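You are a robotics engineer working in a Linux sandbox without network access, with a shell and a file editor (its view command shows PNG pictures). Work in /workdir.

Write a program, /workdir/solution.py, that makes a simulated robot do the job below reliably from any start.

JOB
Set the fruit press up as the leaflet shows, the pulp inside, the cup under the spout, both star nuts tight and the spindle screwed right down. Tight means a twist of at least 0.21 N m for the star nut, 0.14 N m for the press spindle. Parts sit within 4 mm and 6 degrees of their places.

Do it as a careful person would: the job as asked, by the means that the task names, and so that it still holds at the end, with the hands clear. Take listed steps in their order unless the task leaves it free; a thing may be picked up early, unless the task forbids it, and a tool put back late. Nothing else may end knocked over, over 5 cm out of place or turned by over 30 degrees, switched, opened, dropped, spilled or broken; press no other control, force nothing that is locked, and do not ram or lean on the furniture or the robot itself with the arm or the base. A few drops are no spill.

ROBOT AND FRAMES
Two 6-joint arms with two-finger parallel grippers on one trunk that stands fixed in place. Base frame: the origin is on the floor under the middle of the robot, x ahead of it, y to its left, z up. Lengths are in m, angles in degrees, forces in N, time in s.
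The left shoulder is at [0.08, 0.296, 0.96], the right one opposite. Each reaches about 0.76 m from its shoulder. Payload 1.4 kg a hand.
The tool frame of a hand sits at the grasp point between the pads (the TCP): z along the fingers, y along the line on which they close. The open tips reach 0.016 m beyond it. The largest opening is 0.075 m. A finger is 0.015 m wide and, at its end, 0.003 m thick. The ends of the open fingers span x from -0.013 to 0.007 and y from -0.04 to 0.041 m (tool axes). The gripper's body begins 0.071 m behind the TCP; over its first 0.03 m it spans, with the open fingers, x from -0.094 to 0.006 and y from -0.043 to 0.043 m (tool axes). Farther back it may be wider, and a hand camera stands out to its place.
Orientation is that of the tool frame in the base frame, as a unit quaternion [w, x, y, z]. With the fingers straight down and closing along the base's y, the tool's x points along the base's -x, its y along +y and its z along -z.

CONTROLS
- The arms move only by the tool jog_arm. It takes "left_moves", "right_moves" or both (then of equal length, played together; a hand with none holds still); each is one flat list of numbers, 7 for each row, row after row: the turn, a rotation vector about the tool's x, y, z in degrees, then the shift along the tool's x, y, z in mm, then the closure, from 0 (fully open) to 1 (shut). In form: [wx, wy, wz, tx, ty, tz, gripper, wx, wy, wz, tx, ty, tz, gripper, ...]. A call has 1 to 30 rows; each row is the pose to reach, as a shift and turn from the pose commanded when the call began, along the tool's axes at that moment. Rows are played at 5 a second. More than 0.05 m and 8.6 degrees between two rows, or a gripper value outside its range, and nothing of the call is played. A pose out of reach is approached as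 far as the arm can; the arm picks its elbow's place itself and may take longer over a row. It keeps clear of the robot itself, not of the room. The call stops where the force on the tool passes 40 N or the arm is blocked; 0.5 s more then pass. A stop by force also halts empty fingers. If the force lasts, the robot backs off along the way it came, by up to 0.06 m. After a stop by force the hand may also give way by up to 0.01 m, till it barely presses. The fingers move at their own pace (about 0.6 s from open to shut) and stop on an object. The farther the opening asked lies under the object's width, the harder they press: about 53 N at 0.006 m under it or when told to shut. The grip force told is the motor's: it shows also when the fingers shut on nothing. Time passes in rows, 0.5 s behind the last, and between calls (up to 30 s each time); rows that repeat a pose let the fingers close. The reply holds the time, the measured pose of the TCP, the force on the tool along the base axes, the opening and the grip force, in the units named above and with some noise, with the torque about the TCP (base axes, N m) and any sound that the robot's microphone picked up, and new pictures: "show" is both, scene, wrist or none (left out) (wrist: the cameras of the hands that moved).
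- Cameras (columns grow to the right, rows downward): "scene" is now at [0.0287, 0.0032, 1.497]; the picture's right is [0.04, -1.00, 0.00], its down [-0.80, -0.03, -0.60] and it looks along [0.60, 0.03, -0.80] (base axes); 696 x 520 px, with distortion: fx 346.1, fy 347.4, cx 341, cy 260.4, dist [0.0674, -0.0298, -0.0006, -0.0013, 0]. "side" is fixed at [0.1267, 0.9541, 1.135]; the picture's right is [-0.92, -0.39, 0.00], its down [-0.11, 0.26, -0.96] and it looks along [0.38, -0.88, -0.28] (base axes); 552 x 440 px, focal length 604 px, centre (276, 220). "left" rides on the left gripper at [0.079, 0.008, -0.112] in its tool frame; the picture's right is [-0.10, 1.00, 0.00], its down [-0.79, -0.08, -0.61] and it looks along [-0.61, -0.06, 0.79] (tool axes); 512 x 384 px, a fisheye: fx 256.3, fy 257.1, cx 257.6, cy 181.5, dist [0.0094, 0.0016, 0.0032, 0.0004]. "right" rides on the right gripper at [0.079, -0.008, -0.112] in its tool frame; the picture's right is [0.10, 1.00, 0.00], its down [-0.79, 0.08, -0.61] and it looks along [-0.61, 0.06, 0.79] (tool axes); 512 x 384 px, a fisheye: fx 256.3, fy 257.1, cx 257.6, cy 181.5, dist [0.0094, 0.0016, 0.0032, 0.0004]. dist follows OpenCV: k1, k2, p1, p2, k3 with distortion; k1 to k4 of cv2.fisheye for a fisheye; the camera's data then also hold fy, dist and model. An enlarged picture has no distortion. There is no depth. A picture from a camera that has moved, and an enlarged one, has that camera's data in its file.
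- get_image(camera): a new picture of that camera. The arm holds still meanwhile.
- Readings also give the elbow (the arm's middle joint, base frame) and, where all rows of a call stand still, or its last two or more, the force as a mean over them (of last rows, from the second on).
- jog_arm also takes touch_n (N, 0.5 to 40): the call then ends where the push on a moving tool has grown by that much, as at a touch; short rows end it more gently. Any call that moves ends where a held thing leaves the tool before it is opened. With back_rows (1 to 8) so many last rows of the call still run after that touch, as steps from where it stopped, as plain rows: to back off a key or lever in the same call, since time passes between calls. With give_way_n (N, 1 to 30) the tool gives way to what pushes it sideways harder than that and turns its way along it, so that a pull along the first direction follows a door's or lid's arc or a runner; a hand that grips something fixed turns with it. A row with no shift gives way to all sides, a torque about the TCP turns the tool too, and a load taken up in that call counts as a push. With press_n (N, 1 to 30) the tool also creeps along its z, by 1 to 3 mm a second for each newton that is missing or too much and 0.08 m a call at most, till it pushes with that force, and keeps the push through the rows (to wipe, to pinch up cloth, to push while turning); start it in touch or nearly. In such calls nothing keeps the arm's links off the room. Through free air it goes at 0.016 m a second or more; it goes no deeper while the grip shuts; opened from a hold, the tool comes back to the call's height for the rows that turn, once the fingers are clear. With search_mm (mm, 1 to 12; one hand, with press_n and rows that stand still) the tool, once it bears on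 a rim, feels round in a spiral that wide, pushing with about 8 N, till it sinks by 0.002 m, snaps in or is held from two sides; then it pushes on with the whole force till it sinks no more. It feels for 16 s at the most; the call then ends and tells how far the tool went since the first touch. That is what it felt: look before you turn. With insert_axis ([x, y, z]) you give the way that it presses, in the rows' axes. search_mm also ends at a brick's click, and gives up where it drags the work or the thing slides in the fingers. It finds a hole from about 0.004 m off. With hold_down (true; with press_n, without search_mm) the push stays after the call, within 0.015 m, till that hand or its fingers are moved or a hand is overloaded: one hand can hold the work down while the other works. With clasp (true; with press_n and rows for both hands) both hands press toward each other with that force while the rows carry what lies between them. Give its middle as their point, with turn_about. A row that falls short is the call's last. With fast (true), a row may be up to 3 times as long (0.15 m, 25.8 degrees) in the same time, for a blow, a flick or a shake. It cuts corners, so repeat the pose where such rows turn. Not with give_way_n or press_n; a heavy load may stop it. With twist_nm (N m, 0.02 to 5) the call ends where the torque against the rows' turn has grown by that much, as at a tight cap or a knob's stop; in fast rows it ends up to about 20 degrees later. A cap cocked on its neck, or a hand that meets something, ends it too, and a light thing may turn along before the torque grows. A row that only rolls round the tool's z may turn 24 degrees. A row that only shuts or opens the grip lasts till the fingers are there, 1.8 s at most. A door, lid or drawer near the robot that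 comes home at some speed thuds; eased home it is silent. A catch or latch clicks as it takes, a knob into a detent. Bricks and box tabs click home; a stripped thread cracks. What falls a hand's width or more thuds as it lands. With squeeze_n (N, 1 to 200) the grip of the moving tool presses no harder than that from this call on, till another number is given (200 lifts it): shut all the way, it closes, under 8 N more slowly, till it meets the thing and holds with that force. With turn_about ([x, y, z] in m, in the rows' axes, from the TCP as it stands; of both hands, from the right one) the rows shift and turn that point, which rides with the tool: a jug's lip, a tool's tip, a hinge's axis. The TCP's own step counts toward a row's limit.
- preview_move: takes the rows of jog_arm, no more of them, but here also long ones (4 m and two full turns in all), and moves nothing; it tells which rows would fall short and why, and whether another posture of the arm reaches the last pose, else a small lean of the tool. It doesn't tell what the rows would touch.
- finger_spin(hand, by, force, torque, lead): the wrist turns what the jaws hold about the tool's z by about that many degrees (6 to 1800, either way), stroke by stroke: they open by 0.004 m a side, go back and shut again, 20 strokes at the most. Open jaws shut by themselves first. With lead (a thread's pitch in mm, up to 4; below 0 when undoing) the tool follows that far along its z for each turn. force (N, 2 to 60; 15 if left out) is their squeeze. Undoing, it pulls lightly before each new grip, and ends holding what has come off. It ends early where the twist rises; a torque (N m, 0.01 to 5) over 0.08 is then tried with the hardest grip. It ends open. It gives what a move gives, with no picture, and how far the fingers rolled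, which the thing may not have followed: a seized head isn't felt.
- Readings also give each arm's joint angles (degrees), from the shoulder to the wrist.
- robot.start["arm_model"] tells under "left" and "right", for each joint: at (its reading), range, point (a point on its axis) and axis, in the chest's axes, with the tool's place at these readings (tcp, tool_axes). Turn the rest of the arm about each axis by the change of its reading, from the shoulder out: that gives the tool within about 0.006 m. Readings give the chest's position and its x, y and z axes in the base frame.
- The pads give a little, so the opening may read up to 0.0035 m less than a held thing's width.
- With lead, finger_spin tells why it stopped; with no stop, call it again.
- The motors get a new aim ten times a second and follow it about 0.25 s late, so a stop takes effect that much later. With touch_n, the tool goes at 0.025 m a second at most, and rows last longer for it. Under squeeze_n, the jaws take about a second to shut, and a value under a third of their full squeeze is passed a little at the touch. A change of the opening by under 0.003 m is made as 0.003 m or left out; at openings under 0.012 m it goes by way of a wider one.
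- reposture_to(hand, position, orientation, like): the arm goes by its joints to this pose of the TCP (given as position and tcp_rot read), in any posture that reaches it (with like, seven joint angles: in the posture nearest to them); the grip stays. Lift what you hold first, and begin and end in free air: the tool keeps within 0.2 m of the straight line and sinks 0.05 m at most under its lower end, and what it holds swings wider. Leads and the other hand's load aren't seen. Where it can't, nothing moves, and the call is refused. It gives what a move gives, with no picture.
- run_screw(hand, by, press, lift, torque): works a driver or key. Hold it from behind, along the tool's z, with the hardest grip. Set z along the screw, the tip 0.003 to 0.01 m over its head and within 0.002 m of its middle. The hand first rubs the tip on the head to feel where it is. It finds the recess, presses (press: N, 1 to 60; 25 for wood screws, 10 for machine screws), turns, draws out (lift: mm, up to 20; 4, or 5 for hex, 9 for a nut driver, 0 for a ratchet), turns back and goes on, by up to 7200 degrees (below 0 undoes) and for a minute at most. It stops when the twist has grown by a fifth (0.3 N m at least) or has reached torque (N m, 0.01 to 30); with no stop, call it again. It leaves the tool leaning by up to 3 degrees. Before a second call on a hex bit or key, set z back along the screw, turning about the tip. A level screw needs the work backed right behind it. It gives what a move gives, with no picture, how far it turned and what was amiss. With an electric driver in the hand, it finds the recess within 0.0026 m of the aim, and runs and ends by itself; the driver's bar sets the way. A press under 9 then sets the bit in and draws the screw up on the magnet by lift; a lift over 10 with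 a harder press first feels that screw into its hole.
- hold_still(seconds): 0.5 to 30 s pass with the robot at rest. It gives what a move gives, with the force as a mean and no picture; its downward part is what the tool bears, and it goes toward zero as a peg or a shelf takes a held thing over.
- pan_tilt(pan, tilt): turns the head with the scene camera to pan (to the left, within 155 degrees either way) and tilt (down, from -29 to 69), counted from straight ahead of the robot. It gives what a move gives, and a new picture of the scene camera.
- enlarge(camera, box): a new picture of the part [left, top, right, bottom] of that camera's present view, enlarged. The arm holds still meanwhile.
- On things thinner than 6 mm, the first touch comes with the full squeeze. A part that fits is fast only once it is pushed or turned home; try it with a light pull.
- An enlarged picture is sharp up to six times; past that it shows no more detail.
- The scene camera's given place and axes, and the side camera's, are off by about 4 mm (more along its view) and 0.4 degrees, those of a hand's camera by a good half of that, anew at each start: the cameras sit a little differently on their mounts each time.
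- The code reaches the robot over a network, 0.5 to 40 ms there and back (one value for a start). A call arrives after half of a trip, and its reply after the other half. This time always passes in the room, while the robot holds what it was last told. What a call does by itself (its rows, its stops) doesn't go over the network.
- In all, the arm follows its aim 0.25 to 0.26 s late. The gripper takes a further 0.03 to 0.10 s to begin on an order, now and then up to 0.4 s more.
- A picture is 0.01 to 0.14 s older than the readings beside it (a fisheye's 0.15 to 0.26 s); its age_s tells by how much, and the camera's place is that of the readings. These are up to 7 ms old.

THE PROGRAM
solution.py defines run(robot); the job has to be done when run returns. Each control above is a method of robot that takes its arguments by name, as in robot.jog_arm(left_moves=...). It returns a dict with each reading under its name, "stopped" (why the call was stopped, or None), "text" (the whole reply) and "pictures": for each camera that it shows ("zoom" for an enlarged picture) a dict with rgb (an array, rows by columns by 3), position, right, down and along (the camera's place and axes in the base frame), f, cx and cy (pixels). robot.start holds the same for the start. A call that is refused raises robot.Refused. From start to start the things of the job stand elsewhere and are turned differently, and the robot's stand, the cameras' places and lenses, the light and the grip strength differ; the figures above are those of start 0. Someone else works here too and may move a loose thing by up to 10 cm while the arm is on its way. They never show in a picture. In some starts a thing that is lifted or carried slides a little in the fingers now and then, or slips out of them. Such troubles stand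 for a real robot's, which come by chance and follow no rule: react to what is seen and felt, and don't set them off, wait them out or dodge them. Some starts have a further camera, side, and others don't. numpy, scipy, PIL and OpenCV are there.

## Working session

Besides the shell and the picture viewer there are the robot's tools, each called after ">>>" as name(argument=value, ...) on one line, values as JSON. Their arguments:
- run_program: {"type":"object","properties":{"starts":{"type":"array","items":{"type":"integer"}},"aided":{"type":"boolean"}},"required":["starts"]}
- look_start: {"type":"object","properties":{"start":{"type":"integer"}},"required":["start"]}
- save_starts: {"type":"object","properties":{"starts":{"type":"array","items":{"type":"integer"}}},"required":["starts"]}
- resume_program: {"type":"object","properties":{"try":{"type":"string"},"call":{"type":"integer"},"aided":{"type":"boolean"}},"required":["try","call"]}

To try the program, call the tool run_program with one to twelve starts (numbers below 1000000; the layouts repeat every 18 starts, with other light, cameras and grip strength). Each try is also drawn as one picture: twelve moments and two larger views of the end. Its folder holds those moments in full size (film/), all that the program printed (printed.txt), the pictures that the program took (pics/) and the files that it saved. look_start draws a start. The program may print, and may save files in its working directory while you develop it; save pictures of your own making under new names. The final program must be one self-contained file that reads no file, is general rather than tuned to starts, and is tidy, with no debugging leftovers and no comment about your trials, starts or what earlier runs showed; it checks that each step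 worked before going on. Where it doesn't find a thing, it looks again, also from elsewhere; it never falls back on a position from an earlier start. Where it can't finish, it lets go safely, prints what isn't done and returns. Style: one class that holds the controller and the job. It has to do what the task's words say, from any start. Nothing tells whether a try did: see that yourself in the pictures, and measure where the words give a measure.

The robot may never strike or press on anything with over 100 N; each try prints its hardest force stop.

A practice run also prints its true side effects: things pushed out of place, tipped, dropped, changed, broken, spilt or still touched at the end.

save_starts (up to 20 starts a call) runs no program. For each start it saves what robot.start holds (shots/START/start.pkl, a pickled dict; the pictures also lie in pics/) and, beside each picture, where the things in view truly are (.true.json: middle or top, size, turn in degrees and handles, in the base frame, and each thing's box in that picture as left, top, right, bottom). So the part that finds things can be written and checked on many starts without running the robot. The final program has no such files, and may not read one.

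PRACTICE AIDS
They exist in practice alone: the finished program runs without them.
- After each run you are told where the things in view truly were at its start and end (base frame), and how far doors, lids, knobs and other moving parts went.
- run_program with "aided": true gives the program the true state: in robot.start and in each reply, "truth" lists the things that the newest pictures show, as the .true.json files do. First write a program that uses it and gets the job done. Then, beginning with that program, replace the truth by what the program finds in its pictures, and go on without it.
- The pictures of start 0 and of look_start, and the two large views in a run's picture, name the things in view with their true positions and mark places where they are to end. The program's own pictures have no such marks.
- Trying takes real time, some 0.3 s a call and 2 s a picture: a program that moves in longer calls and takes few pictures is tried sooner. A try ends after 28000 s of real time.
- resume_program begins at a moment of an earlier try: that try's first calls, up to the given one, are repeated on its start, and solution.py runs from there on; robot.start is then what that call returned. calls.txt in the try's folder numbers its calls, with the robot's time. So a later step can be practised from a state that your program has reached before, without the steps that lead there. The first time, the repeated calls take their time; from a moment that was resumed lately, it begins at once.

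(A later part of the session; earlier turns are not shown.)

```bash
cd /workdir && cat src/g_see.py
```

```text
    # ------------------------------------------------------------ seeing

    def picture(self, camera, P=None):
        """A new picture of the camera, enlarged on the points P if there are any."""
        lens = self.lens[camera]
        if camera in HANDS and not self.fresh:
            self.note(self.robot.hold_still(seconds=0.5))
        self.fresh = False
        if P is None:
            return self.locate_camera(camera, dict(self.robot.get_image(camera=camera)["pictures"][camera]))
        now = dict(lens, q=self.q.get(camera), lash_side=self.lash_side.get(camera))
        U, size = pixels(dict(lens, frame=self.camera_at(now, self.cal)), P), np.array(lens["rgb"].shape[1::-1])
        low, high = U.min(0).clip(0, size), U.max(0).clip(0, size)
        box = np.clip(max((high - low) / (1, 1 if camera in HANDS else 0.75)) + 16, 100, 300) * np.array([1, 0.75])
        corner = np.clip((low + high - box) / 2, 0, size - box)
        reply = self.robot.enlarge(camera=camera, box=[int(v) for v in (*corner, *(corner + box))])
        return self.locate_camera(camera, dict(reply["pictures"]["zoom"]))

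    def bounds(self, name, T=None, margin=0.0):
        """Points that span a thing, with a margin."""
        P = self.shape_of(name)["edges"][:, :3]
        return apply(self.place[name] if T is None else T, P + margin * unit(P - P.mean(0)))

    def blockers(self, pic, *names):
        """What may hide the things named in a picture."""
        out = [(self.shape_of(n)["solids"], T, -0.5 * MM) for n, T in self.place.items() if n not in names and n != "leaflet"]
        if pic["camera"] == "scene":
            out.append(([PLATFORM], np.eye(4), -4 * MM))
        else:
            h = pic["camera"]
            out.append((hand_solids(self.gap(h)), self.tool(h), -1.5 * MM))
            if self.carried(h) and self.held["name"] not in names:
                out.append((self.shape_of(self.held["name"])["solids"], self.tool(h) @ self.held["grip"], -2 * MM))
        return out

    def viewpoints(self, h, point, reach=(0.26, 0.36), skip=()):
        """Clear postures from which the hand's camera has the point in view, at a distance within reach."""
        n, yaw = 400, heading(point - self.shoulder[h])
        frames = []
        for turn, tilt, roll, angle, d in self.random.uniform((-110, -10, -20, 14, reach[0]), (110, 45, 20, 24, reach[1]), (n, 5)):
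            sight = self.camera_place[h] + d * spun(1, -angle)[:3, 2]
            frames.append(hand_frame(point, yaw + turn, tilt) @ spun(0, roll) @ frame(-sight))
        Q, frames = self.joints_at(h, frames), np.array(frames)
        good = np.flatnonzero(self.room_in_joints(h, Q) > 8)
        good = good[self.clearance(h, Q[good], FULL_OPENING, carried=self.carried(h)) >= 0.029] if len(good) else good
        blockers = [(self.shape_of(name)["solids"], T, -5 * MM) for name, T in self.place.items() if name not in skip]
        return Q[[i for i in good if not skip or unblocked(point[None], apply(frames[i], self.camera_place[h]), blockers)[0]]]

    def calibrate(self, h):
        """Looks at the base from postures that differ as much as they can."""
        if h in self.calibrated:
            return
        self.park(HANDS[h == "left"])
        middle = apply(self.place["base"], [0.02, 0, 0.05])
        Q = self.viewpoints(h, middle)
        weights = np.array([3, 1.5, 1, 1.5, 1.5, 0.6])
        visited, seen = [], 0
        for _ in range(10):
            if seen == 6 or not len(Q):
                break
            apart = [np.linalg.norm((Q - q) * weights, axis=1) for q in visited]
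            visited.append(Q[np.argmax(np.min(apart, 0)) if visited else np.argmin(np.abs(Q - Q.mean(0)).sum(1))])
            self.go(h, visited[-1], 5)
            before = {name: inv(self.place["base"]) @ T for name, T in self.place.items()}
            seen += self.sight_base(self.picture(h, middle + around(0.125, 0)), 0.6)
            self.place = {name: self.place["base"] @ T for name, T in before.items()}
        if seen < 3:
            raise RuntimeError(f"the {h} hand's camera does not find the base")
        self.calibrated.add(h)

    def rests(self, name):
        """The ways in which a thing may lie on the table."""
        return RESTS.get(kind_of(name), [np.eye(4)])[:None if name in self.traces else 1]

    def whole(self, name):
        """The thing with which this one is measured."""
        return "rack" if name in self.racked else name

    def parts_of(self, name):
        """A thing with those others that are measured as one with it."""
        return (name, *{"rack": self.racked, "base": [n for n in ("hoop", "beam") if n in self.seated]}.get(name, ()))

    def model_of(self, name):
        if name == "rack":
            return rack_shape(self.racked.values())
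        return joined(self.shape_of(name), [(self.shape_of(n), self.seated[n]) for n in self.parts_of(name)[1:]])

    def overlaps(self, name, T):
        """Tells whether the thing at T would lie within another one."""
        for other, B in self.place.items():
            if other not in self.parts_of(name):
                for a, b, between in ((name, other, inv(B) @ T), (other, name, inv(T) @ B)):
                    P = np.vstack([np.zeros((0, 3))] + [P for _, P in self.shape_of(a)["inside"]])
                    if np.any(distance(self.shape_of(b)["solids"], apply(between, P)) < -3 * MM):
                        return True
        return False

    def search(self, pics, names, lenience=0.0, where=slice(None)):
        """Searches the free table in the pictures for the things named and notes their places; the best fits come first."""
        ground, found = self.ground[where] * [1, 1, 0] + self.table * UP, []
        for pic, name in itertools.product(pics, {kind_of(n): n for n in names}.values()):
            others = [(self.shape_of(n)["solids"], T, 0.0) for n, T in self.place.items()] + [([PLATFORM], np.eye(4), 0.0)]
            found += [(score, kind_of(name), T) for score, T in
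                      find_thing(pic, self.model_of(name), self.rests(name), ground, others, self.blockers(pic), self.random)]
        for score, kind, T in sorted(found, key=lambda f: -f[0]):
            name = next((n for n in names if kind_of(n) == kind and n not in self.place), None)
            if name and score >= BELIEF.get(kind, 1.15) - lenience and not self.overlaps(name, T):
                self.put(name, T)
        return all(name in self.place for name in names)

    def measure(self, pic, name, prior, covariance):
        return measured(pic, self.model_of(name), prior, covariance, self.blockers(pic, *self.parts_of(name)), self.random)

    def sight(self, pic, name, T, least=0.5):
        """Looks for a thing at T, then farther around, and notes where it is. Tells whether it was seen."""
        for mm, deg, more in (((1.5, 1.5, 2.5), (1.5, 1.5, 1), 0.0), ((3, 3, 7), (4, 4, 3), 0.15), ((7, 7, 10), (9, 9, 6), 0.25)):
            fit = self.measure(pic, name, T, doubt(mm, deg))
            if fit["share"] > least + more and (not more or fit["merit"] > 0.6):
                self.put(name, fit["frame"])
                return True
        return False

    def put(self, name, T):
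        """Notes a thing's place, with what it holds."""
        if name == "base":
            self.put_base(T)
        self.place[name] = T
        if name == "rack":
            self.place.update({stave: T @ RACK_POCKETS[k] for stave, k in self.racked.items()})

    def forget(self, name):
        for part in self.parts_of(name):
            self.place.pop(part, None)
        self.racked.pop(name, None)
        self.seated.pop(name, None)

    def trace(self, name, T):
        """Notes a place at which to look first if the thing goes missing."""
        self.traces[name] = [T, *[B for B in self.traces.get(name, []) if norm((T - B)[:3, 3]) > 0.004][:2]]

    def overview(self, pan, tilt):
        reply = self.note(self.robot.pan_tilt(pan=pan, tilt=tilt))
        self.lens["scene"] = dict(reply["pictures"]["scene"], given=camera_frame(reply["pictures"]["scene"]))
        return self.locate_camera("scene", self.lens["scene"])

    def tiles(self):
        """Enlarged pictures from the head of the table around the base."""
        middle = self.place["base"][:3, 3]
        return [self.picture("scene", middle + points(xs, [y - 0.2, y + 0.2], [0]))
                for xs in ((-0.25, 0.06), (-0.02, 0.36)) for y in (0.3, 0, -0.32)]

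    def find_base(self):
        """Measures the press from the head, searching for it if it is not where it was. Gives the head's picture."""
        for view in HEAD_VIEWS:
            pic, place = self.overview(*view), dict(self.place)
            self.loosen_base(1.0, 0.5)
            seen = "base" in place and self.sight_base(self.picture("scene", self.bounds("base")), 0.5)
            if not seen:
                self.ground = table_top(pic, self.table) if "base" not in place else self.ground
                self.place = {name: T for name, T in place.items() if name not in ("base", *self.seated)}
                self.loosen_base(8.0, 4.0)
                seen = self.search([pic], ["base"]) and self.sight_base(self.picture("scene", self.bounds("base")), 0.5)
            if seen:
                pic["frame"] = self.camera_at(pic, self.cal)
                return pic
            self.place = place
        raise RuntimeError("the press base is not to be seen")

    def survey(self):
        """Parks the arms and finds the things from the head."""
        for h in HANDS:
            self.play(h, self.joint_path(h, [self.joints(h), np.r_[self.joints(h)[0], PARK[h][1:]], PARK[h]]))
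        pic = self.find_base()
        self.racked = {f"stave{k}": k for k in range(len(RACK_POCKETS))}
        pics = self.tiles()
        self.search([pic], ["rack", "beam"])
        self.search(pics, [n for n in LOOSE if n not in self.place and kind_of(n) not in ("nut", "spindle")])
        self.shapes["leaflet"] = leaflet_shape(pic, self.place["base"], self.blockers(pic))
        self.place["leaflet"] = flat(0, 0, self.table)
        self.search(pics, ["spindle"])
        self.search(pics, ["nut0", "nut1"])
        for name in [n for n in LOOSE if n not in self.place]:
            any(self.search([self.picture("scene", point + around(0.08, 0))], [name], 0.0, self.near(point, 0.04))
                for point in self.likely_spots(pics, name))

    def near(self, point, within):
        return np.linalg.norm((self.ground - point)[:, :2], axis=1) < within

    def inspect(self, name, point, within):
        """Looks with a hand's camera for a thing near a point: at its traces there, and on the table."""
        for h in sorted(HANDS, key=lambda h: norm(point - self.shoulder[h])):
            Q = self.viewpoints(h, point + 0.02 * UP, (0.2, 0.3), [name])
            if len(Q):
                steepness = unit([apply(T, self.camera_place[h]) - point for T in self.tools_at(h, Q)])[:, 2]
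                self.go(h, Q[np.argmax(steepness + 0.1 * self.random.random(len(Q)))], 5)
                pic = self.picture(h, point + np.vstack([around(within + 0.03, 0), around(within + 0.03, 0.04)]))
                return (any(self.sight(pic, name, T) for T in self.traces.get(name, []) if norm(T[:3, 3] - point) < within)
                        or self.search([pic], [name], 0.15, self.near(point, within)))
        return False

    def likely_spots(self, pics, name):
        """The points on the table, best first, where something in the pictures resembles the thing."""
        where = np.ones(len(self.ground), bool)
        for _ in range(3):
            if not self.search(pics, [name], 0.3, where):
                return
            point = np.r_[self.bounds(name).mean(0)[:2], self.table]
            where &= ~self.near(point, 0.03)
            self.forget(name)
            yield point

    def find(self, name):
        """Looks for a thing from the head, then with the hands: where it seems to be, where it was, and where the head cannot see."""
        self.park(*HANDS)
        pic, traces, base = self.find_base(), self.traces.get(name, []), self.place["base"][:3, 3]
        if any(self.sight(self.picture("scene", self.bounds(name, T, 0.02)), name, T, 0.6) for T in traces):
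            return
        unseen = [(0.22, y, self.table) for y in (0, 0.15, -0.15, 0.3, -0.3)] + [base + p for p in around(0.17, 0, n=6)]
        spots = itertools.chain(((point, 0.06) for point in self.likely_spots([*self.tiles(), pic], name)),
                                ((np.array(point), 0.11) for point in [T[:3, 3] for T in traces] * 2 + unseen))
        if not any(self.inspect(name, point, within) for point, within in spots):
            raise RuntimeError(f"the {name} is not to be found")
```

```bash
cd /workdir && cat src/f_core.py
```

```text
# ---------------------------------------------------------------- the controller and the job

# What is calibrated. For each arm: its joints' zero errors, their backlash, its camera's mount, its own stand, and
# what error is left in the present posture. Then the scene camera's mount and the place of the base.
ZERO, LASH, MOUNT, STAND, DRIFT = ({h: np.arange(6) + 6 * k + 30 * i for i, h in enumerate(HANDS)} for k in range(5))
MOUNT["scene"], BASE = np.arange(60, 66), np.arange(66, 72)
DRIFT_SPREAD = spread(0.35, 0.05)
PARK = {h: np.radians([60 * SIDE[h], -15, 110, 80, 0, 0]) for h in HANDS}
PLATFORM = prism(oblong(-400, 160, -440, 440), 0, 850)
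NO_GAP = 0.03
HOVER = 44.0
EASY = 5.0
TRIES = 8
HEAD_VIEWS = ((0, 56), (20, 50), (-20, 50))
LOOSE = ("rack", "beam", "plate", "hoop", "strainer", "parcel", "block", "cup", "spindle", "nut0", "nut1")


class FruitPress:
    """A step that cannot be done raises RuntimeError."""

    def __init__(self, robot):
        self.robot = robot
        self.random = np.random.default_rng(0)
        chest = np.array(robot.start["chest position"])
        self.shoulder = {h: chest + [0.06, 0.3 * SIDE[h], 0] for h in HANDS}
        arm = np.r_[np.radians([1.5, 1.2, 1.2, 2.5, 2.5, 2.5, 0.12, 0.08, 0.06, 0.06, 0.08, 0.1]), spread(2, 0.3),
                    spread((5, 5, 3), (0.5, 0.6, 0.1)), DRIFT_SPREAD]
        self.cal = np.zeros(72)
        self.cal_doubt = np.diag(np.r_[arm, arm, spread((4, 4, 6), 0.4), spread((50, 50, 6), (0.03, 0.03, 10))] ** 2)
        self.calibrated = set()
        self.read, self.q = {}, {}
        self.lash_side = {h: np.zeros(6) for h in HANDS}
        self.note(robot.start)
        self.aim = dict(self.q)
        self.lag = {h: np.stack([np.radians([0, -0.25, -0.15, 0, 0, 0]), JOINT_FRICTION], 1) for h in HANDS}
        self.lag_doubt = {h: np.tile(np.diag(np.radians([0.2, 0.25]) ** 2), (6, 1, 1)) for h in HANDS}
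        self.opening = {h: FULL_OPENING for h in HANDS}
        self.lens = {c: dict(robot.start["pictures"][c]) for c in (*HANDS, "scene")}
        self.camera_place = {h: apply(inv(self.read[h]), self.lens[h]["position"]) for h in HANDS}
        for c in self.lens:
            self.locate_camera(c, self.lens[c])
        self.place = {}
        self.shapes = dict(SHAPES)
        self.table = 0.74
        self.ground = None
        self.held = None
        self.seated = {}
        self.racked = {}
        self.traces = {}
        self.adrift = set()

    # ------------------------------------------------------------ readings and calibration

    def note(self, reply):
        self.last, self.fresh = reply, True
        for h in HANDS:
            self.read[h] = frame(reply[h + "_position"], Rotation.from_quat(np.roll(reply[h + "_tcp_rot"], -1)).as_matrix())
            self.follow(h, joints_for(self.shoulder[h], self.read[h]))
        return reply

    def follow(self, h, q):
        """Notes that the motors have gone on to q: backlash is taken up and the error left over fades."""
        step, self.q[h] = q - self.q.get(h, q), q
        self.lash_side[h] = np.clip(self.lash_side[h] + step / math.radians(0.15), -1, 1)
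        keep = math.exp(-max(0.0, math.degrees(norm(step)) - 0.3) / 25)
        self.cal[DRIFT[h]] *= keep
        self.cal_doubt[DRIFT[h]] *= keep
        self.cal_doubt[:, DRIFT[h]] *= keep
        self.cal_doubt[DRIFT[h], DRIFT[h]] += (1 - keep ** 2) * DRIFT_SPREAD ** 2

    def joints(self, h):
        """Where the joints truly are."""
        return self.q[h] + self.cal[ZERO[h]] - self.cal[LASH[h]] * self.lash_side[h]

    def stand(self, h, cal=None):
        """Takes frames from where the arm's model has them to where they are."""
        return nudged(frame(self.shoulder[h]), (self.cal if cal is None else cal)[STAND[h]]) @ frame(-self.shoulder[h])

    def tools_at(self, h, Q):
        return self.stand(h) @ chain(self.shoulder[h], Q)[0]

    def tool(self, h):
        return nudged(self.tools_at(h, self.joints(h)), self.cal[DRIFT[h]])

    def joints_at(self, h, T):
        return joints_for(self.shoulder[h], inv(self.stand(h)) @ np.asarray(T))

    def room_in_joints(self, h, Q):
        return np.minimum(joint_room(Q - self.cal[ZERO[h]]), np.degrees(Q[..., 2] - JOINT_LOW[2]) / 3)

    def gap(self, h):
        return self.last[h + "_finger_gap"] / MM

    def locate_camera(self, camera, pic):
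        """Notes what is needed to place a picture's camera under any calibration."""
        pic["camera"], pic["given"] = camera, camera_frame(pic)
        if camera in HANDS:
            pic["given"] = frame(self.camera_place[camera], self.read[camera][:3, :3].T @ pic["given"][:3, :3])
            pic["q"], pic["lash_side"] = self.q[camera], self.lash_side[camera]
        pic["frame"] = self.camera_at(pic, self.cal)
        return pic

    def camera_at(self, pic, cal):
        h = pic["camera"]
        if h == "scene":
            A = np.kron(np.eye(2), self.lens[h]["given"][:3, :3])
            return nudged(pic["given"], A @ cal[MOUNT[h]])
        T = self.stand(h, cal) @ chain(self.shoulder[h], pic["q"] + cal[ZERO[h]] - cal[LASH[h]] * pic["lash_side"])[0]
        return nudged(T, cal[DRIFT[h]]) @ nudged(pic["given"], cal[MOUNT[h]])

    def apparent_base(self, pic, cal):
        """Where the base would seem to be in the picture if cal were the truth, and how that changes with cal."""
        def seems(x):
            return pic["frame"] @ inv(self.camera_at(pic, x)) @ nudged(self.place["base"], x[BASE])

        h, T, J = pic["camera"], seems(cal), np.zeros((6, len(cal)))
        for i in np.r_[MOUNT[h], BASE, (*ZERO[h], *LASH[h], *STAND[h], *DRIFT[h]) if h in HANDS else ()].astype(int):
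            J[:, i] = gap_to(T, seems(cal + 1e-5 * (np.arange(len(cal)) == i))) * 1e5
        return T, J

    def sight_base(self, pic, least=0.42):
        """Measures the base in the picture and improves the calibration by it. Tells whether it was seen."""
        expected, J = self.apparent_base(pic, self.cal)
        S = J @ self.cal_doubt @ J.T
        width = float(np.sqrt(np.trace(S[:3, :3])))
        model, blockers = self.model_of("base"), self.blockers(pic, *self.parts_of("base"))
        for _ in range(1 if width < 0.003 else 4):
            fit = best_fit(pic, model, expected, 2 * S + doubt(0.7, 0.15), blockers, self.random)
            if fit["share"] > least:
                break
        else:
            return False
        noise = np.linalg.inv(fit["information"] + np.linalg.inv(doubt(30, 10))) + doubt((0.2, 0.2, 0.5), 0.1, pic["frame"])
        cal = self.cal
        for _ in range(3 if width > 0.003 else 1):
            expected, J = self.apparent_base(pic, cal) if cal is not self.cal else (expected, J)
            K = self.cal_doubt @ J.T @ np.linalg.inv(J @ self.cal_doubt @ J.T + noise)
            cal = self.cal + K @ (gap_to(expected, fit["frame"]) + J @ (cal - self.cal))
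        self.cal_doubt = self.cal_doubt - K @ J @ self.cal_doubt
        self.cal_doubt = (self.cal_doubt + self.cal_doubt.T) / 2
        self.put_base(nudged(self.place["base"], cal[BASE]))
        self.cal, self.cal[BASE] = cal, 0
        pic["frame"] = self.camera_at(pic, self.cal)
        return True

    def loosen_base(self, mm=0.2, deg=0.1):
        """Allows for the base having been pushed by about so much."""
        self.cal_doubt[BASE, BASE] += spread((mm, mm, 0), (0, 0, deg)) ** 2

    def put_base(self, T):
        """Notes the base's place, with all that sits on it; the table's height goes by it."""
        for name in self.place:
            self.place[name] = frame((T[2, 3] - self.table) * UP) @ self.place[name]
        self.place["base"], self.table = T, T[2, 3]
        self.place.update({name: T @ seat for name, seat in self.seated.items()})

    # ------------------------------------------------------------ moving

    def friction(self, h, q):
        """How far each joint trails its aim; the shoulder's friction grows with the reach."""
        reach = UPPER_ARM * math.sin(q[1]) + FOREARM * math.sin(q[1] + q[2] - FOREARM_KINK)
        return self.lag[h][:, 1] + np.radians([0, 1.7 * (reach - 0.36), 0, 0, 0, 0])

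    def sag(self, h, q, force, point):
        """How much farther the joints must be aimed to exert this force at a point (in the tool's frame)."""
        J = jacobian(self.shoulder[h], q, apply(chain(self.shoulder[h], q)[0], point))
        return J[:3].T @ force / JOINT_STIFFNESS

    def play(self, h, path, rest=0, press=0.0, free=True, **options):
        """Takes the arm along a path of joint angles, aiming beyond it by what friction and load hold it back.

        rest rows are added at the end, press newtons push downward there, and free tells that nothing is touched.
        """
        q, way, side, aims = self.joints(h), np.zeros(6), self.lash_side[h], []
        for k, goal in enumerate(path):
            way = np.clip(way + (goal - q) / math.radians(0.08), -1, 1)
            side = np.clip(side + (goal - q) / math.radians(0.15), -1, 1)
            q = goal
            lift = (self.held["weight"] if self.held and self.held["hand"] == h else 0.0) - press * (k + 1) / len(path)
            point = self.held["grip"][:3, 3] if self.held else np.zeros(3)
            aims.append(goal - self.cal[ZERO[h]] + self.cal[LASH[h]] * side + self.lag[h][:, 0] + self.friction(h, goal) * way
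                        + (self.sag(h, goal, lift * UP, point) if lift else 0))
        done = self.send(h, aims + aims[-1:] * rest, path, **options)
        if done and free and rest >= 2:
            self.learn_lag(h, way, path[-1] - self.joints(h))
        return done

    def send(self, h, aims, path=(), **options):
        """Plays the aims as rows, with more rows where a step is too long. Tells whether it got to their end."""
        rows = [(self.aim[h], chain(self.shoulder[h], self.aim[h])[0])]
        for aim in np.clip(aims, JOINT_LOW - 0.02, JOINT_HIGH + 0.02):
            start, step = rows[-1][0], gap_to(rows[-1][1], chain(self.shoulder[h], aim)[0])
            n = max(1, math.ceil(max(norm(step[:3]) / 0.047, math.degrees(norm(step[3:])) / 8.2) / (2 if options.get("fast") else 1)))
            rows += [(q, chain(self.shoulder[h], q)[0]) for q in np.linspace(start, aim, n + 1)[1:]]
        for q in path[2:-3]:
            self.follow(h, q - self.cal[ZERO[h]])
        for first in range(1, len(rows), 30):
            chunk, origin = rows[first:first + 30], inv(rows[first - 1][1])
            moves = [np.r_[np.degrees(rotvec(origin @ T)), (origin @ T)[:3, 3] / MM, 1 - self.opening[h] / FULL_OPENING] for _, T in chunk]
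            reply = self.robot.jog_arm(**{h + "_moves": np.ravel(moves).tolist()}, **options)
            self.aim[h] = chunk[-1][0]
            stopped = bool(reply["stopped"]) or "as far as the arm can" in reply["text"]
            if stopped or first + 30 >= len(rows):
                self.note(reply)
            if stopped:
                self.aim[h] = self.q[h]
                self.fix_aim(h)
            if self.carried(h) and self.gap(h) < max(0.4 * self.held["gap"], self.held["gap"] - 12):
                name, self.held = self.held["name"], None
                self.trace(name, flat(*self.tool(h)[:2, 3], self.table) @ self.rests(name)[0])
                raise RuntimeError(f"the {name} slipped out of the fingers")
            if stopped:
                return False
        return True

    def fix_aim(self, h):
        """A stop leaves the motors aiming at an unknown pose; this gives them the one noted as their aim."""
        T = chain(self.shoulder[h], self.aim[h])[0]
        try:
            self.note(self.robot.reposture_to(hand=h, position=T[:3, 3].tolist(), like=self.last[h + "_joint angles"],
                                              orientation=np.roll(Rotation.from_matrix(T[:3, :3]).as_quat(), 1).tolist()))
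            self.adrift.discard(h)
        except self.robot.Refused:
            self.adrift.add(h)

    def learn_lag(self, h, way, miss):
        """Improves each moved joint's bias and friction by how far it fell short."""
        for j in np.flatnonzero((np.abs(way) > 0.99) & (np.abs(miss) < math.radians(2.5))):
            P, row = self.lag_doubt[h][j] + np.diag(np.radians([0.07, 0.04]) ** 2), np.array([1, way[j]])
            K = P @ row / (row @ P @ row + JOINT_SCATTER[j] ** 2)
            lag = self.lag[h][j] + K * np.clip(miss[j], -0.01, 0.01)
            self.lag[h][j] = np.clip(lag, [-0.01, 0.6 * JOINT_FRICTION[j]], [0.01, 1.6 * JOINT_FRICTION[j]])
            self.lag_doubt[h][j] = P - np.outer(K, row @ P)

    def line_to(self, h, T, step=12.0):
        """Joint angles along the straight way of the tool to T, about step millimetres apart and easing off at the end."""
        start, drift = self.tools_at(h, self.joints(h)), self.cal[DRIFT[h]]
        way = gap_to(start, nudged(T, -drift))
        n = max(2, math.ceil(1.3 * max(norm(way[:3]) / MM / step, math.degrees(norm(way[3:])) / 6)))
        return self.joints_at(h, [nudged(start, way * math.sin(math.pi / 2 * k / n)) for k in range(1, n + 1)])

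    def glide(self, h, T, step=12.0, rest=3, **options):
        path = self.line_to(h, T, step)
        if self.room_in_joints(h, path).min() < min(0.0, self.room_in_joints(h, self.joints(h))) - 1:
            raise RuntimeError("a straight move is out of reach")
        return self.play(h, path, rest, **options)

    def settle(self, h, goal, tolerance, point=np.eye(4), tries=5):
        """Brings a frame that rides with the tool to goal, moving only those joints that are worth their scatter."""
        for _ in range(tries):
            q, now = self.joints(h), self.tool(h) @ point
            error = gap_to(now, goal) / tolerance
            if norm(error[:2]) < 1 and np.abs(error).max() < 1:
                return True
            J, choices = jacobian(self.shoulder[h], q, apply(inv(self.stand(h)), now[:3, 3])) / tolerance[:, None], []
            for moved in map(np.array, itertools.product((0, 1), repeat=6)):
                A = J * moved
                step = np.linalg.solve(A.T @ A + 50 * np.eye(6), A.T @ error)
                step *= np.abs(step) > math.radians(0.08)
                choices.append((np.sum((error - J @ step) ** 2) + np.sum((J * JOINT_SCATTER * (step != 0)) ** 2), step))
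            step = min(choices, key=lambda c: c[0])[1]
            if not step.any():
                break
            self.play(h, [q + step / 2, q + step], 3)
        return np.abs(gap_to(self.tool(h) @ point, goal) / tolerance).max() < 2

    def set_opening(self, h, opening, **options):
        self.opening[h] = opening
        self.send(h, [self.aim[h]] * 2, **options)

    # ------------------------------------------------------------ keeping clear

    def shape_of(self, name):
        return self.shapes[kind_of(name)]

    def surroundings(self, h):
        """The robot's own stand and its other, parked arm, as solids."""
        y = -SIDE[h]
        return [PLATFORM, prism(oblong(-200, 90, -110, 110), 0, 1600), tube(75, 850, 1050, at=(60, 300 * SIDE[h])),
                tube(110, 850, 1330, at=(80, 340 * y)), tube(90, 985, 1330, at=(150, 465 * y))]

    def clearance(self, h, Q, opening, skip=(), carried=None, fine=False):
        """For each posture in Q the least distance of hand, wrist and carried part (name, grip) from anything else.

        With fine, as for a slow and measured move, the fingertips' distance counts up to threefold.
        """
        spheres = hand_spheres(SIDE[h], round(opening))
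        own = len(spheres)
        if carried:
            edges = self.shape_of(carried[0])["edges"][::3, :3]
            spheres = np.vstack([spheres, np.c_[apply(carried[1], edges), np.zeros(len(edges))]])
            skip = (*skip, carried[0])
        centres, radii = arm_spheres(self.shoulder[h], np.atleast_2d(Q), spheres)
        P = apply(self.stand(h), centres.reshape(-1, 3))
        d = np.minimum(P[:, 2] - self.table, np.minimum(P[:, 1] - self.ground[:, 1].min(), 0.1))
        near = (P[:, 0] < 0.32) & (np.tile(np.arange(len(radii)), len(centres)) < len(radii) - 2)
        d[near] = np.minimum(d[near], distance(self.surroundings(h), P[near]))
        low = np.flatnonzero(P[:, 2] < self.table + 0.36)
        for name, T in self.place.items():
            if name not in skip:
                model = self.shape_of(name)
                near = low[((P[low] - T[:3, 3]) ** 2).sum(1) < (model["radius"] + 0.06) ** 2]
                d[near] = np.minimum(d[near], distance(model["solids"], apply(inv(T), P[near])))
        d = d.reshape(len(centres), -1) - radii
        d[:, :own] *= np.interp(spheres[:own, 2], [-0.04, 0], [1, 3]) if fine else 1
        return np.minimum(np.delete(d, np.s_[own:len(spheres)], 1).min(1), d[:, own:len(spheres)].min(1, initial=NO_GAP))

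    def carried(self, h):
        return (self.held["name"], self.held["grip"]) if self.held and self.held["hand"] == h else None

    def joint_path(self, h, stops):
        """Joint angles through the stops, in rows as long as they may be, gentle at both ends."""
        fine = np.vstack([np.linspace(a, b, 20, endpoint=False) for a, b in zip(stops, stops[1:])] + [stops[-1]])
        T = chain(self.shoulder[h], fine)[0]
        turn = np.linalg.norm(np.diff(T[:, :3, :3], axis=0), axis=(1, 2)) / math.sqrt(2)
        along = np.r_[0, np.cumsum(np.maximum(np.linalg.norm(np.diff(T[:, :3, 3], axis=0), axis=1) / 0.04, turn / math.radians(7)) + 1e-9)]
        speed = np.minimum(1.0, np.minimum(np.arange(1, math.ceil(along[-1]) + 4), np.arange(math.ceil(along[-1]) + 3, 0, -1)) / 3.5)
        at = np.cumsum(speed) / speed.sum() * along[-1]
        return np.stack([np.interp(at, along, fine[:, j]) for j in range(6)], 1)

    def route(self, h, goal):
        """A clear path from the present posture to goal: direct, over lifted postures, or over the best of these varied."""
        start, carried, opening = self.joints(h), self.carried(h), max(self.gap(h), self.opening[h])
        ends, ends_at = self.clearance(h, [start, goal], opening, carried=carried), self.tools_at(h, [start, goal])[:, :3, 3]

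        def lifted(t, mm):
            return self.joints_at(h, raised(self.tools_at(h, start + t * (goal - start)), mm))

        options = [np.zeros((0, 6))] + [[lifted(t, mm) for t in at] for mm in (25, 55, 95, 150) for at in ([0.5], [0, 1], [0, 0.5, 1])]
        best = (np.inf,)
        for k in range(len(options) + 250):
            vias = options[k] if k < len(options) else best[2] + self.random.normal(0, 0.1, best[2].shape) * (self.random.random(best[2].shape) < 0.4)
            vias = np.clip(vias, JOINT_LOW + 0.08 + self.cal[ZERO[h]], JOINT_HIGH - 0.08 + self.cal[ZERO[h]])
            path = self.joint_path(h, [start, *vias, goal])
            fine = np.vstack([path, (path[1:] + path[:-1]) / 2])
            away = np.linalg.norm(self.tools_at(h, fine)[:, :3, 3] - ends_at[:, None], axis=2)
            need = np.minimum(0.02 if h in self.calibrated else 0.029, (ends[:, None] - 0.002 + 0.15 * away).min(0))
            short = (need - self.clearance(h, fine, opening, carried=carried)).clip(0)
            if short.max() < (1 if k < len(options) else 2.5) * MM:
                return path
            if len(vias) > 1 and short.sum() < best[0]:
                best = (short.sum(), short.max(), vias, path)
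        if best[1] > 8 * MM:
            raise RuntimeError("there is no clear way for the arm")
        return best[3]

    def travel(self, h, goal, rest):
        for _ in range(3):
            if h in self.adrift:
                self.fix_aim(h)
            if self.play(h, self.route(h, goal), rest):
                return
        raise RuntimeError("the arm is blocked")

    def go(self, h, goal, rest=4):
        """Takes the arm to the posture goal, after parking the other one."""
        self.park(HANDS[h == "left"])
        self.travel(h, goal, rest)

    def parked(self, h):
        return np.abs(self.q[h] - PARK[h]).max() < math.radians(10)

    def park(self, *hands):
        for h in hands:
            if not self.parked(h):
                self.travel(h, PARK[h] + self.cal[ZERO[h]], 0)
```

```bash
cd /workdir && cat src/h_plan.py src/j_screw.py src/k_job.py
```

```text
    # ------------------------------------------------------------ choosing grips

    def fallen(self, name):
        return kind_of(name) in FALLEN_GRIPS and name in self.place and lean(self.place[name]) > 45

    def turnings(self, name):
        """The turns that make no difference to a thing."""
        ends = [np.eye(4), END_OVER_END] if kind_of(name) == "stave" and self.fallen(name) else [np.eye(4)]
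        return np.array([end @ spun(2, a) for end in ends for a in np.arange(0, 360, self.shape_of(name)["period"] or 15)])

    def efforts(self, h, tools, openings, skip=(), grace=0.0):
        """How awkward each way is, from near limits and near things; infinite where it cannot be gone.

        tools holds the tool's frames as [way, stop], and openings the jaws' opening on each way; grace eases the margins.
        """
        Q = self.joints_at(h, tools)
        room = self.room_in_joints(h, Q).min(1) - 2 + grace
        clear = np.where(room > 0, NO_GAP, 0)
        for stop, opening in itertools.product(range(Q.shape[1]), set(openings)):
            ways = np.flatnonzero((clear > 0) & (openings == opening))
            if len(ways):
                clear[ways] = np.minimum(clear[ways], self.clearance(h, Q[ways, stop], opening, skip, fine=True) + 2 * grace * MM)
        return np.where(clear > 0, 3 / (room.clip(0) + 0.5) + 3 / (clear.clip(0) / MM + 0.5), np.inf)

    def holds(self, h, name, options, stops, skip=(), grace=0.0):
        """For each grip the least effort of holding the thing at all the frames stops, and the turn that gives it."""
        turnings, poses = self.turnings(name), np.array([g["pose"] for g in options])
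        tools = np.array(stops)[None, None] @ turnings[None, :, None] @ poses[:, None, None]
        openings = np.repeat([g["opening"] for g in options], len(turnings))
        effort = self.efforts(h, tools.reshape(-1, len(stops), 4, 4), openings, skip, grace).reshape(len(options), -1)
        return effort.min(1), turnings[effort.argmin(1)]

    def ways_to_take(self, h, name):
        """The grips with which the hand can take the thing from where it is."""
        T, options = self.place[name], (FALLEN_GRIPS if self.fallen(name) else GRIPS)[kind_of(name)]
        effort, turn = self.holds(h, name, options, [T, raised(T, HOVER / 2), raised(T, HOVER)])
        return [{"name": name, "hand": h, "grip": g, "take": t, "effort": e + g["cost"]}
                for g, e, t in zip(options, effort, turn) if e < np.inf]

    def ways_to_put(self, h, name, target, options, grace=0.0):
        """For each grip the easiest way to put the thing in its place, or None."""
        best = [None] * len(options)
        for approach, drop in itertools.product(target["approaches"], target["drops"]) if options else ():
            corners = np.array([*approach, *{(x, 0, drop): x for x in (target["slide"], 0)}], float)
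            stops = [self.beside(target, p) for p in (*corners[::-1], *(corners[1:] + corners[:-1]) / 2)]
            effort, turn = self.holds(h, name, options, stops, [name], grace)
            for i, e in enumerate(effort + 0.06 * drop):
                if e < (best[i]["effort"] if best[i] else np.inf):
                    best[i] = {"effort": e, "put": turn[i], "approach": approach, "drop": drop}
        return best

    def way_to_put_held(self, target):
        grip = {"pose": inv(self.held["grip"]), "opening": self.held["opening"]}
        return self.ways_to_put(self.held["hand"], self.held["name"], target, [grip], 1.5)[0]

    def target_frame(self, target):
        return target["pose"] if target.get("loose") else self.place["base"] @ target["pose"]

    def beside(self, target, offset):
        """The target's frame shifted by so many millimetres: along its own axes on the press, along the room's on the table."""
        return shift(*offset) @ target["pose"] if target.get("loose") else self.target_frame(target) @ shift(*offset)

    def takes(self, *names):
        """For each hand the easiest way to take one of these like things with each grip."""
        ways = {h: sorted((way for name in names for way in self.ways_to_take(h, name)), key=lambda way: -way["effort"]) for h in HANDS}
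        return {h: list({id(way["grip"]): way for way in ways[h]}.values()) for h in HANDS}

    def easiest(self, name, takes, target):
        """The easiest of the takes whose grip also puts the thing in its place, with the way to do so; or None."""
        plans = [{**take, **put, "effort": take["effort"] + put["effort"]} for h, ways in takes.items()
                 for take, put in zip(ways, self.ways_to_put(h, name, target, [way["grip"] for way in ways])) if put]
        return min(plans, key=lambda plan: plan["effort"], default=None)

    def free_slots(self):
        return [slot for slot in SLOTS if not any(np.allclose(slot["pose"], T) for T in self.seated.values())]

    def spots(self, name):
        """Places where a thing can be set down for a while: free slots for a stave, and the free table away from its edges."""
        yield from self.free_slots() if kind_of(name) == "stave" else ()
        rim, body = cv2.convexHull(self.ground[:, :2].astype(np.float32)), self.bounds(name, self.rests(name)[0])
        room = 0.04 + np.linalg.norm((body - body.mean(0))[:, :2], axis=1).max()
        for x, y, yaw in self.random.uniform((0.26, -0.48, 0), (0.56, 0.48, 360), (1500, 3)):
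            T = flat(x, y, self.table, yaw) @ frame(-body.mean(0) * [1, 1, 0])
            if cv2.pointPolygonTest(rim, (x, y), True) > room and all(
                    distance(self.shape_of(n)["solids"], apply(inv(B) @ T, body)).min() > 0.025 for n, B in self.place.items() if n != name):
                yield dict(seat(T @ self.rests(name)[0], 0, 2.5, from_above(HOVER)), loose=True)

    def choose(self, name, target):
        """The plan for a thing's next move and where that ends: at the target, or at a spot where it is gripped anew."""
        here, takes = self.place[name], self.takes(name)
        plan = self.easiest(name, takes, target)
        best = (plan["effort"] if plan else np.inf, plan, target)
        for count, spot in enumerate(itertools.islice(self.spots(name), 100)):
            if best[0] < EASY + count / 5:
                break
            first = spot is not target and self.easiest(name, takes, spot)
            if first:
                self.place[name] = self.target_frame(spot)
                then = self.easiest(name, self.takes(name), target)
                self.place[name] = here
                best = min(best, ((first["effort"] + then["effort"]) * 0.7 + 2 if then else np.inf, first, spot), key=lambda b: b[0])
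        if best[0] == np.inf:
            raise RuntimeError(f"no grip takes the {name} to its place")
        return best[1:]

    def slot_order(self):
        """The free slots in an order that leaves room for the fingers: worked out backward, the easiest one last."""
        slots, order, takes = self.free_slots(), [], self.takes(*self.racked)
        for h in HANDS:
            efforts = {id(way["grip"]): way["effort"] for way in takes[h]}
            takes[h] = [{"grip": g, "effort": min(3.0, efforts.get(id(g), 3.0))} for g in GRIPS["stave"]]
        self.place.update({f"stave{100 + k}": self.target_frame(slot) for k, slot in enumerate(slots)})

        def effort(k):
            return (self.easiest(f"stave{100 + k}", takes, slots[k]) or {"effort": np.inf})["effort"]

        while len(order) < len(slots):
            order.append(min(set(range(len(slots))) - set(order), key=effort))
            del self.place[f"stave{100 + order[-1]}"]
        return [slots[k] for k in order[::-1]]

    # ------------------------------------------------------------ screwing

    def sweep(self, name):
        """The hand and grip that can turn a seated thing farthest, and the turns at which their stroke begins and ends."""
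        yaws, best = np.arange(360, 0, -7.5), (-np.inf,)
        turnings = np.array([spun(2, a) for a in yaws])
        top = self.place[name]
        stops = np.array([top, raised(top, THREADS[kind_of(name)][0] - self.seated[name][2, 3] / MM), raised(top, 22)])
        for h, grip in itertools.product(HANDS, GRIPS[kind_of(name)][4:15]):
            tools, openings = stops[None] @ turnings[:, None] @ grip["pose"], np.full(len(yaws), grip["opening"])
            free = np.tile(self.efforts(h, tools[:, :2], openings, [name]) < 1.3, 2)
            entries = np.tile(self.efforts(h, tools[:, 2:], openings, [name]), 2)
            for first in np.flatnonzero(free[:len(yaws)]):
                n = min(np.argmin(free[first:]), 25)
                entry = np.argmin(entries[first:first + n])
                if n > 4 and entries[first + entry] < 2:
                    best = max(best, (n - 12 * grip["cost"], h, grip, yaws[first] - 7.5 * np.array([0, entry, n - 1])), key=lambda b: b[0])
        if len(best) == 1:
            raise RuntimeError(f"the {name} cannot be reached for turning")
        return best[1:]

    def twist(self, h, name):
        """The torque about a thing's axis with which the motors turn it clockwise, their friction included."""
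        lever = self.tool(h)[:3, 3] - self.place[name][:3, 3]
        return self.last[h + "_ft_torque"][2] + np.cross(lever, self.last[h + "_force"])[2]

    def sink(self, name, z):
        """Notes the height of a screwed part."""
        self.seated[name] = frame((*self.seated[name][:2, 3], max(z, THREADS[kind_of(name)][0]) * MM))
        self.put_base(self.place["base"])

    def sight_screw(self, h, name):
        """Measures the press anew and gives the height of the screwed part, if it is seen."""
        self.loosen_base()
        pic = self.picture(h, self.bounds(name, margin=0.05))
        if not self.sight_base(pic):
            raise RuntimeError("the press is not where it was")
        fit = self.measure(pic, name, self.place[name], doubt((0.3, 0.3, 2), 0.5))
        return (fit["frame"][2, 3] - self.table) / MM if fit["share"] > 0.4 else None

    def screw(self, name):
        """Runs a nut or the spindle down, stroke by stroke with a light grip, and then tightens it."""
        end, pitch, torque = THREADS[kind_of(name)]
        h, grip, (first, entry, last) = self.sweep(name)
        lead = pitch * (first - last) / 360

        def height():
            return self.seated[name][2, 3] / MM

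        def tool_at(yaw):
            return self.place[name] @ spun(2, yaw) @ grip["pose"]

        def swing(to, lead=0.0, rest=3, **options):
            start = entry + wrap(heading((inv(self.place[name]) @ self.tool(h))[:3, 1]) - 90 - entry)
            steps = np.linspace(0, 1, int(abs(to - start) / (12.1 if options.get("fast") else 7.6)) + 2)[1:]
            tools = [raised(tool_at(start + (to - start) * t), -lead * t) for t in steps]
            return self.play(h, self.joints_at(h, tools), rest, **options)

        def grasp(squeeze):
            if not self.grasp(h, grip, squeeze):
                self.lose(name, "is not between the fingers")

        def tighten():
            swing(first, fast=True)
            swing(first - 12)
            friction, yaw, twists = max(0.12, self.twist(h, name)), first - 12, [0.0]
            grasp(60)
            while yaw > max(last, first - (50 if max(twists) > 0.12 else 26)) and np.mean(twists[-2:]) < torque:
                yaw -= float(np.clip((torque - twists[-1]) / 0.12, 1, 3))
                self.play(h, [self.joints_at(h, tool_at(yaw))], 2, free=False)
                twists.append(self.twist(h, name) - friction)
            swing(yaw + 4, rest=1, free=False)
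            self.set_opening(h, grip["opening"])
            return np.mean(twists[-2:]) >= torque or np.mean(twists[-4:]) >= 0.8 * torque

        self.opening[h] = grip["opening"]
        self.go(h, self.joints_at(h, raised(tool_at(entry), 22)))
        self.sight_screw(h, name)
        self.glide(h, tool_at(entry), 6, rest=0)
        for stroke in range(math.ceil(2 * (height() - end + 3) / lead)):
            swing(first, fast=True)
            if stroke % 4 == 3:
                self.sink(name, (height() + (self.sight_screw(h, name) or height())) / 2)
            self.settle(h, tool_at(first) @ shift(*PAD), spread((3, 3, 1.8), 3), shift(*PAD), 2)
            grasp(18)
            manner = {"twist_nm": 0.1} if height() - lead < end + 1.5 else {"fast": True}
            free = swing(last, lead, 1, free=False, press=1.0, **manner)
            self.set_opening(h, grip["opening"])
            self.sink(name, height() - lead * free)
            if not free and tighten():
                break
        else:
            raise RuntimeError(f"the {name} does not get tight")
        swing(entry, fast=True)
        self.glide(h, raised(tool_at(entry), 22), 7)
        if (self.sight_screw(h, name) or end) > end + 3:
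            raise RuntimeError(f"the {name} is stuck before it is right down")
        self.sink(name, end)

    # ------------------------------------------------------------ the job

    def draw_back(self):
        """Takes the hands out of whatever they are in, and parks them."""
        for h in HANDS:
            if not self.parked(h):
                if not self.carried(h) and self.opening[h] == 0:
                    self.set_opening(h, min(self.gap(h) + 14, FULL_OPENING))
                self.withdraw(h, 40)
                self.park(h)

    def persist(self, attempt, *args):
        """Repeats an attempt until it tells that it is done; after a mishap the hands draw back and the press is measured anew."""
        troubled = False
        for _ in range(TRIES):
            try:
                if troubled:
                    self.draw_back()
                    self.find_base()
                troubled = False
                if attempt(*args):
                    return
            except RuntimeError as trouble:
                print(f"Trying again: {trouble}.")
                troubled = True
        raise RuntimeError("too many attempts have failed")

    def sits_on(self, name, target):
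        return name in self.seated and np.allclose(self.seated[name][:2, 3], target["pose"][:2, 3])

    def advance(self, name, target):
        """Takes a thing one move nearer to the target, and screws it down if it has a thread. Tells whether that is done."""
        if not self.held and not self.sits_on(name, target):
            if self.whole(name) not in self.place:
                self.find(self.whole(name))
            if self.is_at(name, target):
                self.note_seated(name, target)
            else:
                self.take(name, *self.choose(name, target))
        if self.held:
            self.put_down()
        if self.sits_on(name, target) and kind_of(name) in THREADS:
            self.screw(name)
        return self.sits_on(name, target)

    def prepare(self):
        if not self.racked:
            self.survey()
        for h in HANDS:
            self.calibrate(h)
        if "rack" not in self.place:
            self.find("rack")
        return True

    def fit_staves(self):
        for slot in self.slot_order():
            plan = self.easiest("stave", self.takes(*self.racked), slot)
            self.persist(self.advance, plan["name"] if plan else next(iter(self.racked)), slot)

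    def fit_spindle(self):
        """The spindle's heading needs a closer look than the head's before a grip is chosen."""
        self.forget("spindle")
        self.persist(self.advance, "spindle", SEATS["spindle"])

    def steps(self):
        def fitting(name, target=None):
            return functools.partial(self.persist, self.advance, name, target or SEATS[name])

        return [("finding the parts", functools.partial(self.persist, self.prepare)), ("the strainer", fitting("strainer")),
                ("the pulp", fitting("parcel")), ("the staves", self.fit_staves), ("the hoop", fitting("hoop")),
                ("the pressing plate", fitting("plate")), ("the cross beam", fitting("beam")),
                ("the first star nut", fitting("nut0", STUDS[0])), ("the second star nut", fitting("nut1", STUDS[1])),
                ("the spindle", self.fit_spindle), ("the cup", fitting("cup"))]

    def let_go(self):
        """Sets down what is held and takes the hands away."""
        self.draw_back()
        if self.held:
            self.held["stops"] = []
            self.put_down()
            self.draw_back()

    def run(self):
        steps = self.steps()
        try:
            while steps:
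                steps[0][1]()
                steps.pop(0)
        except Exception as trouble:
            print(f"Stopped: {trouble}. Not done: {', '.join(name for name, _ in steps)}.")
        else:
            print("The press is set up.")
        try:
            self.let_go()
        except Exception as trouble:
            print(f"The hands are not clear: {trouble}.")


def run(robot):
    FruitPress(robot).run()
```

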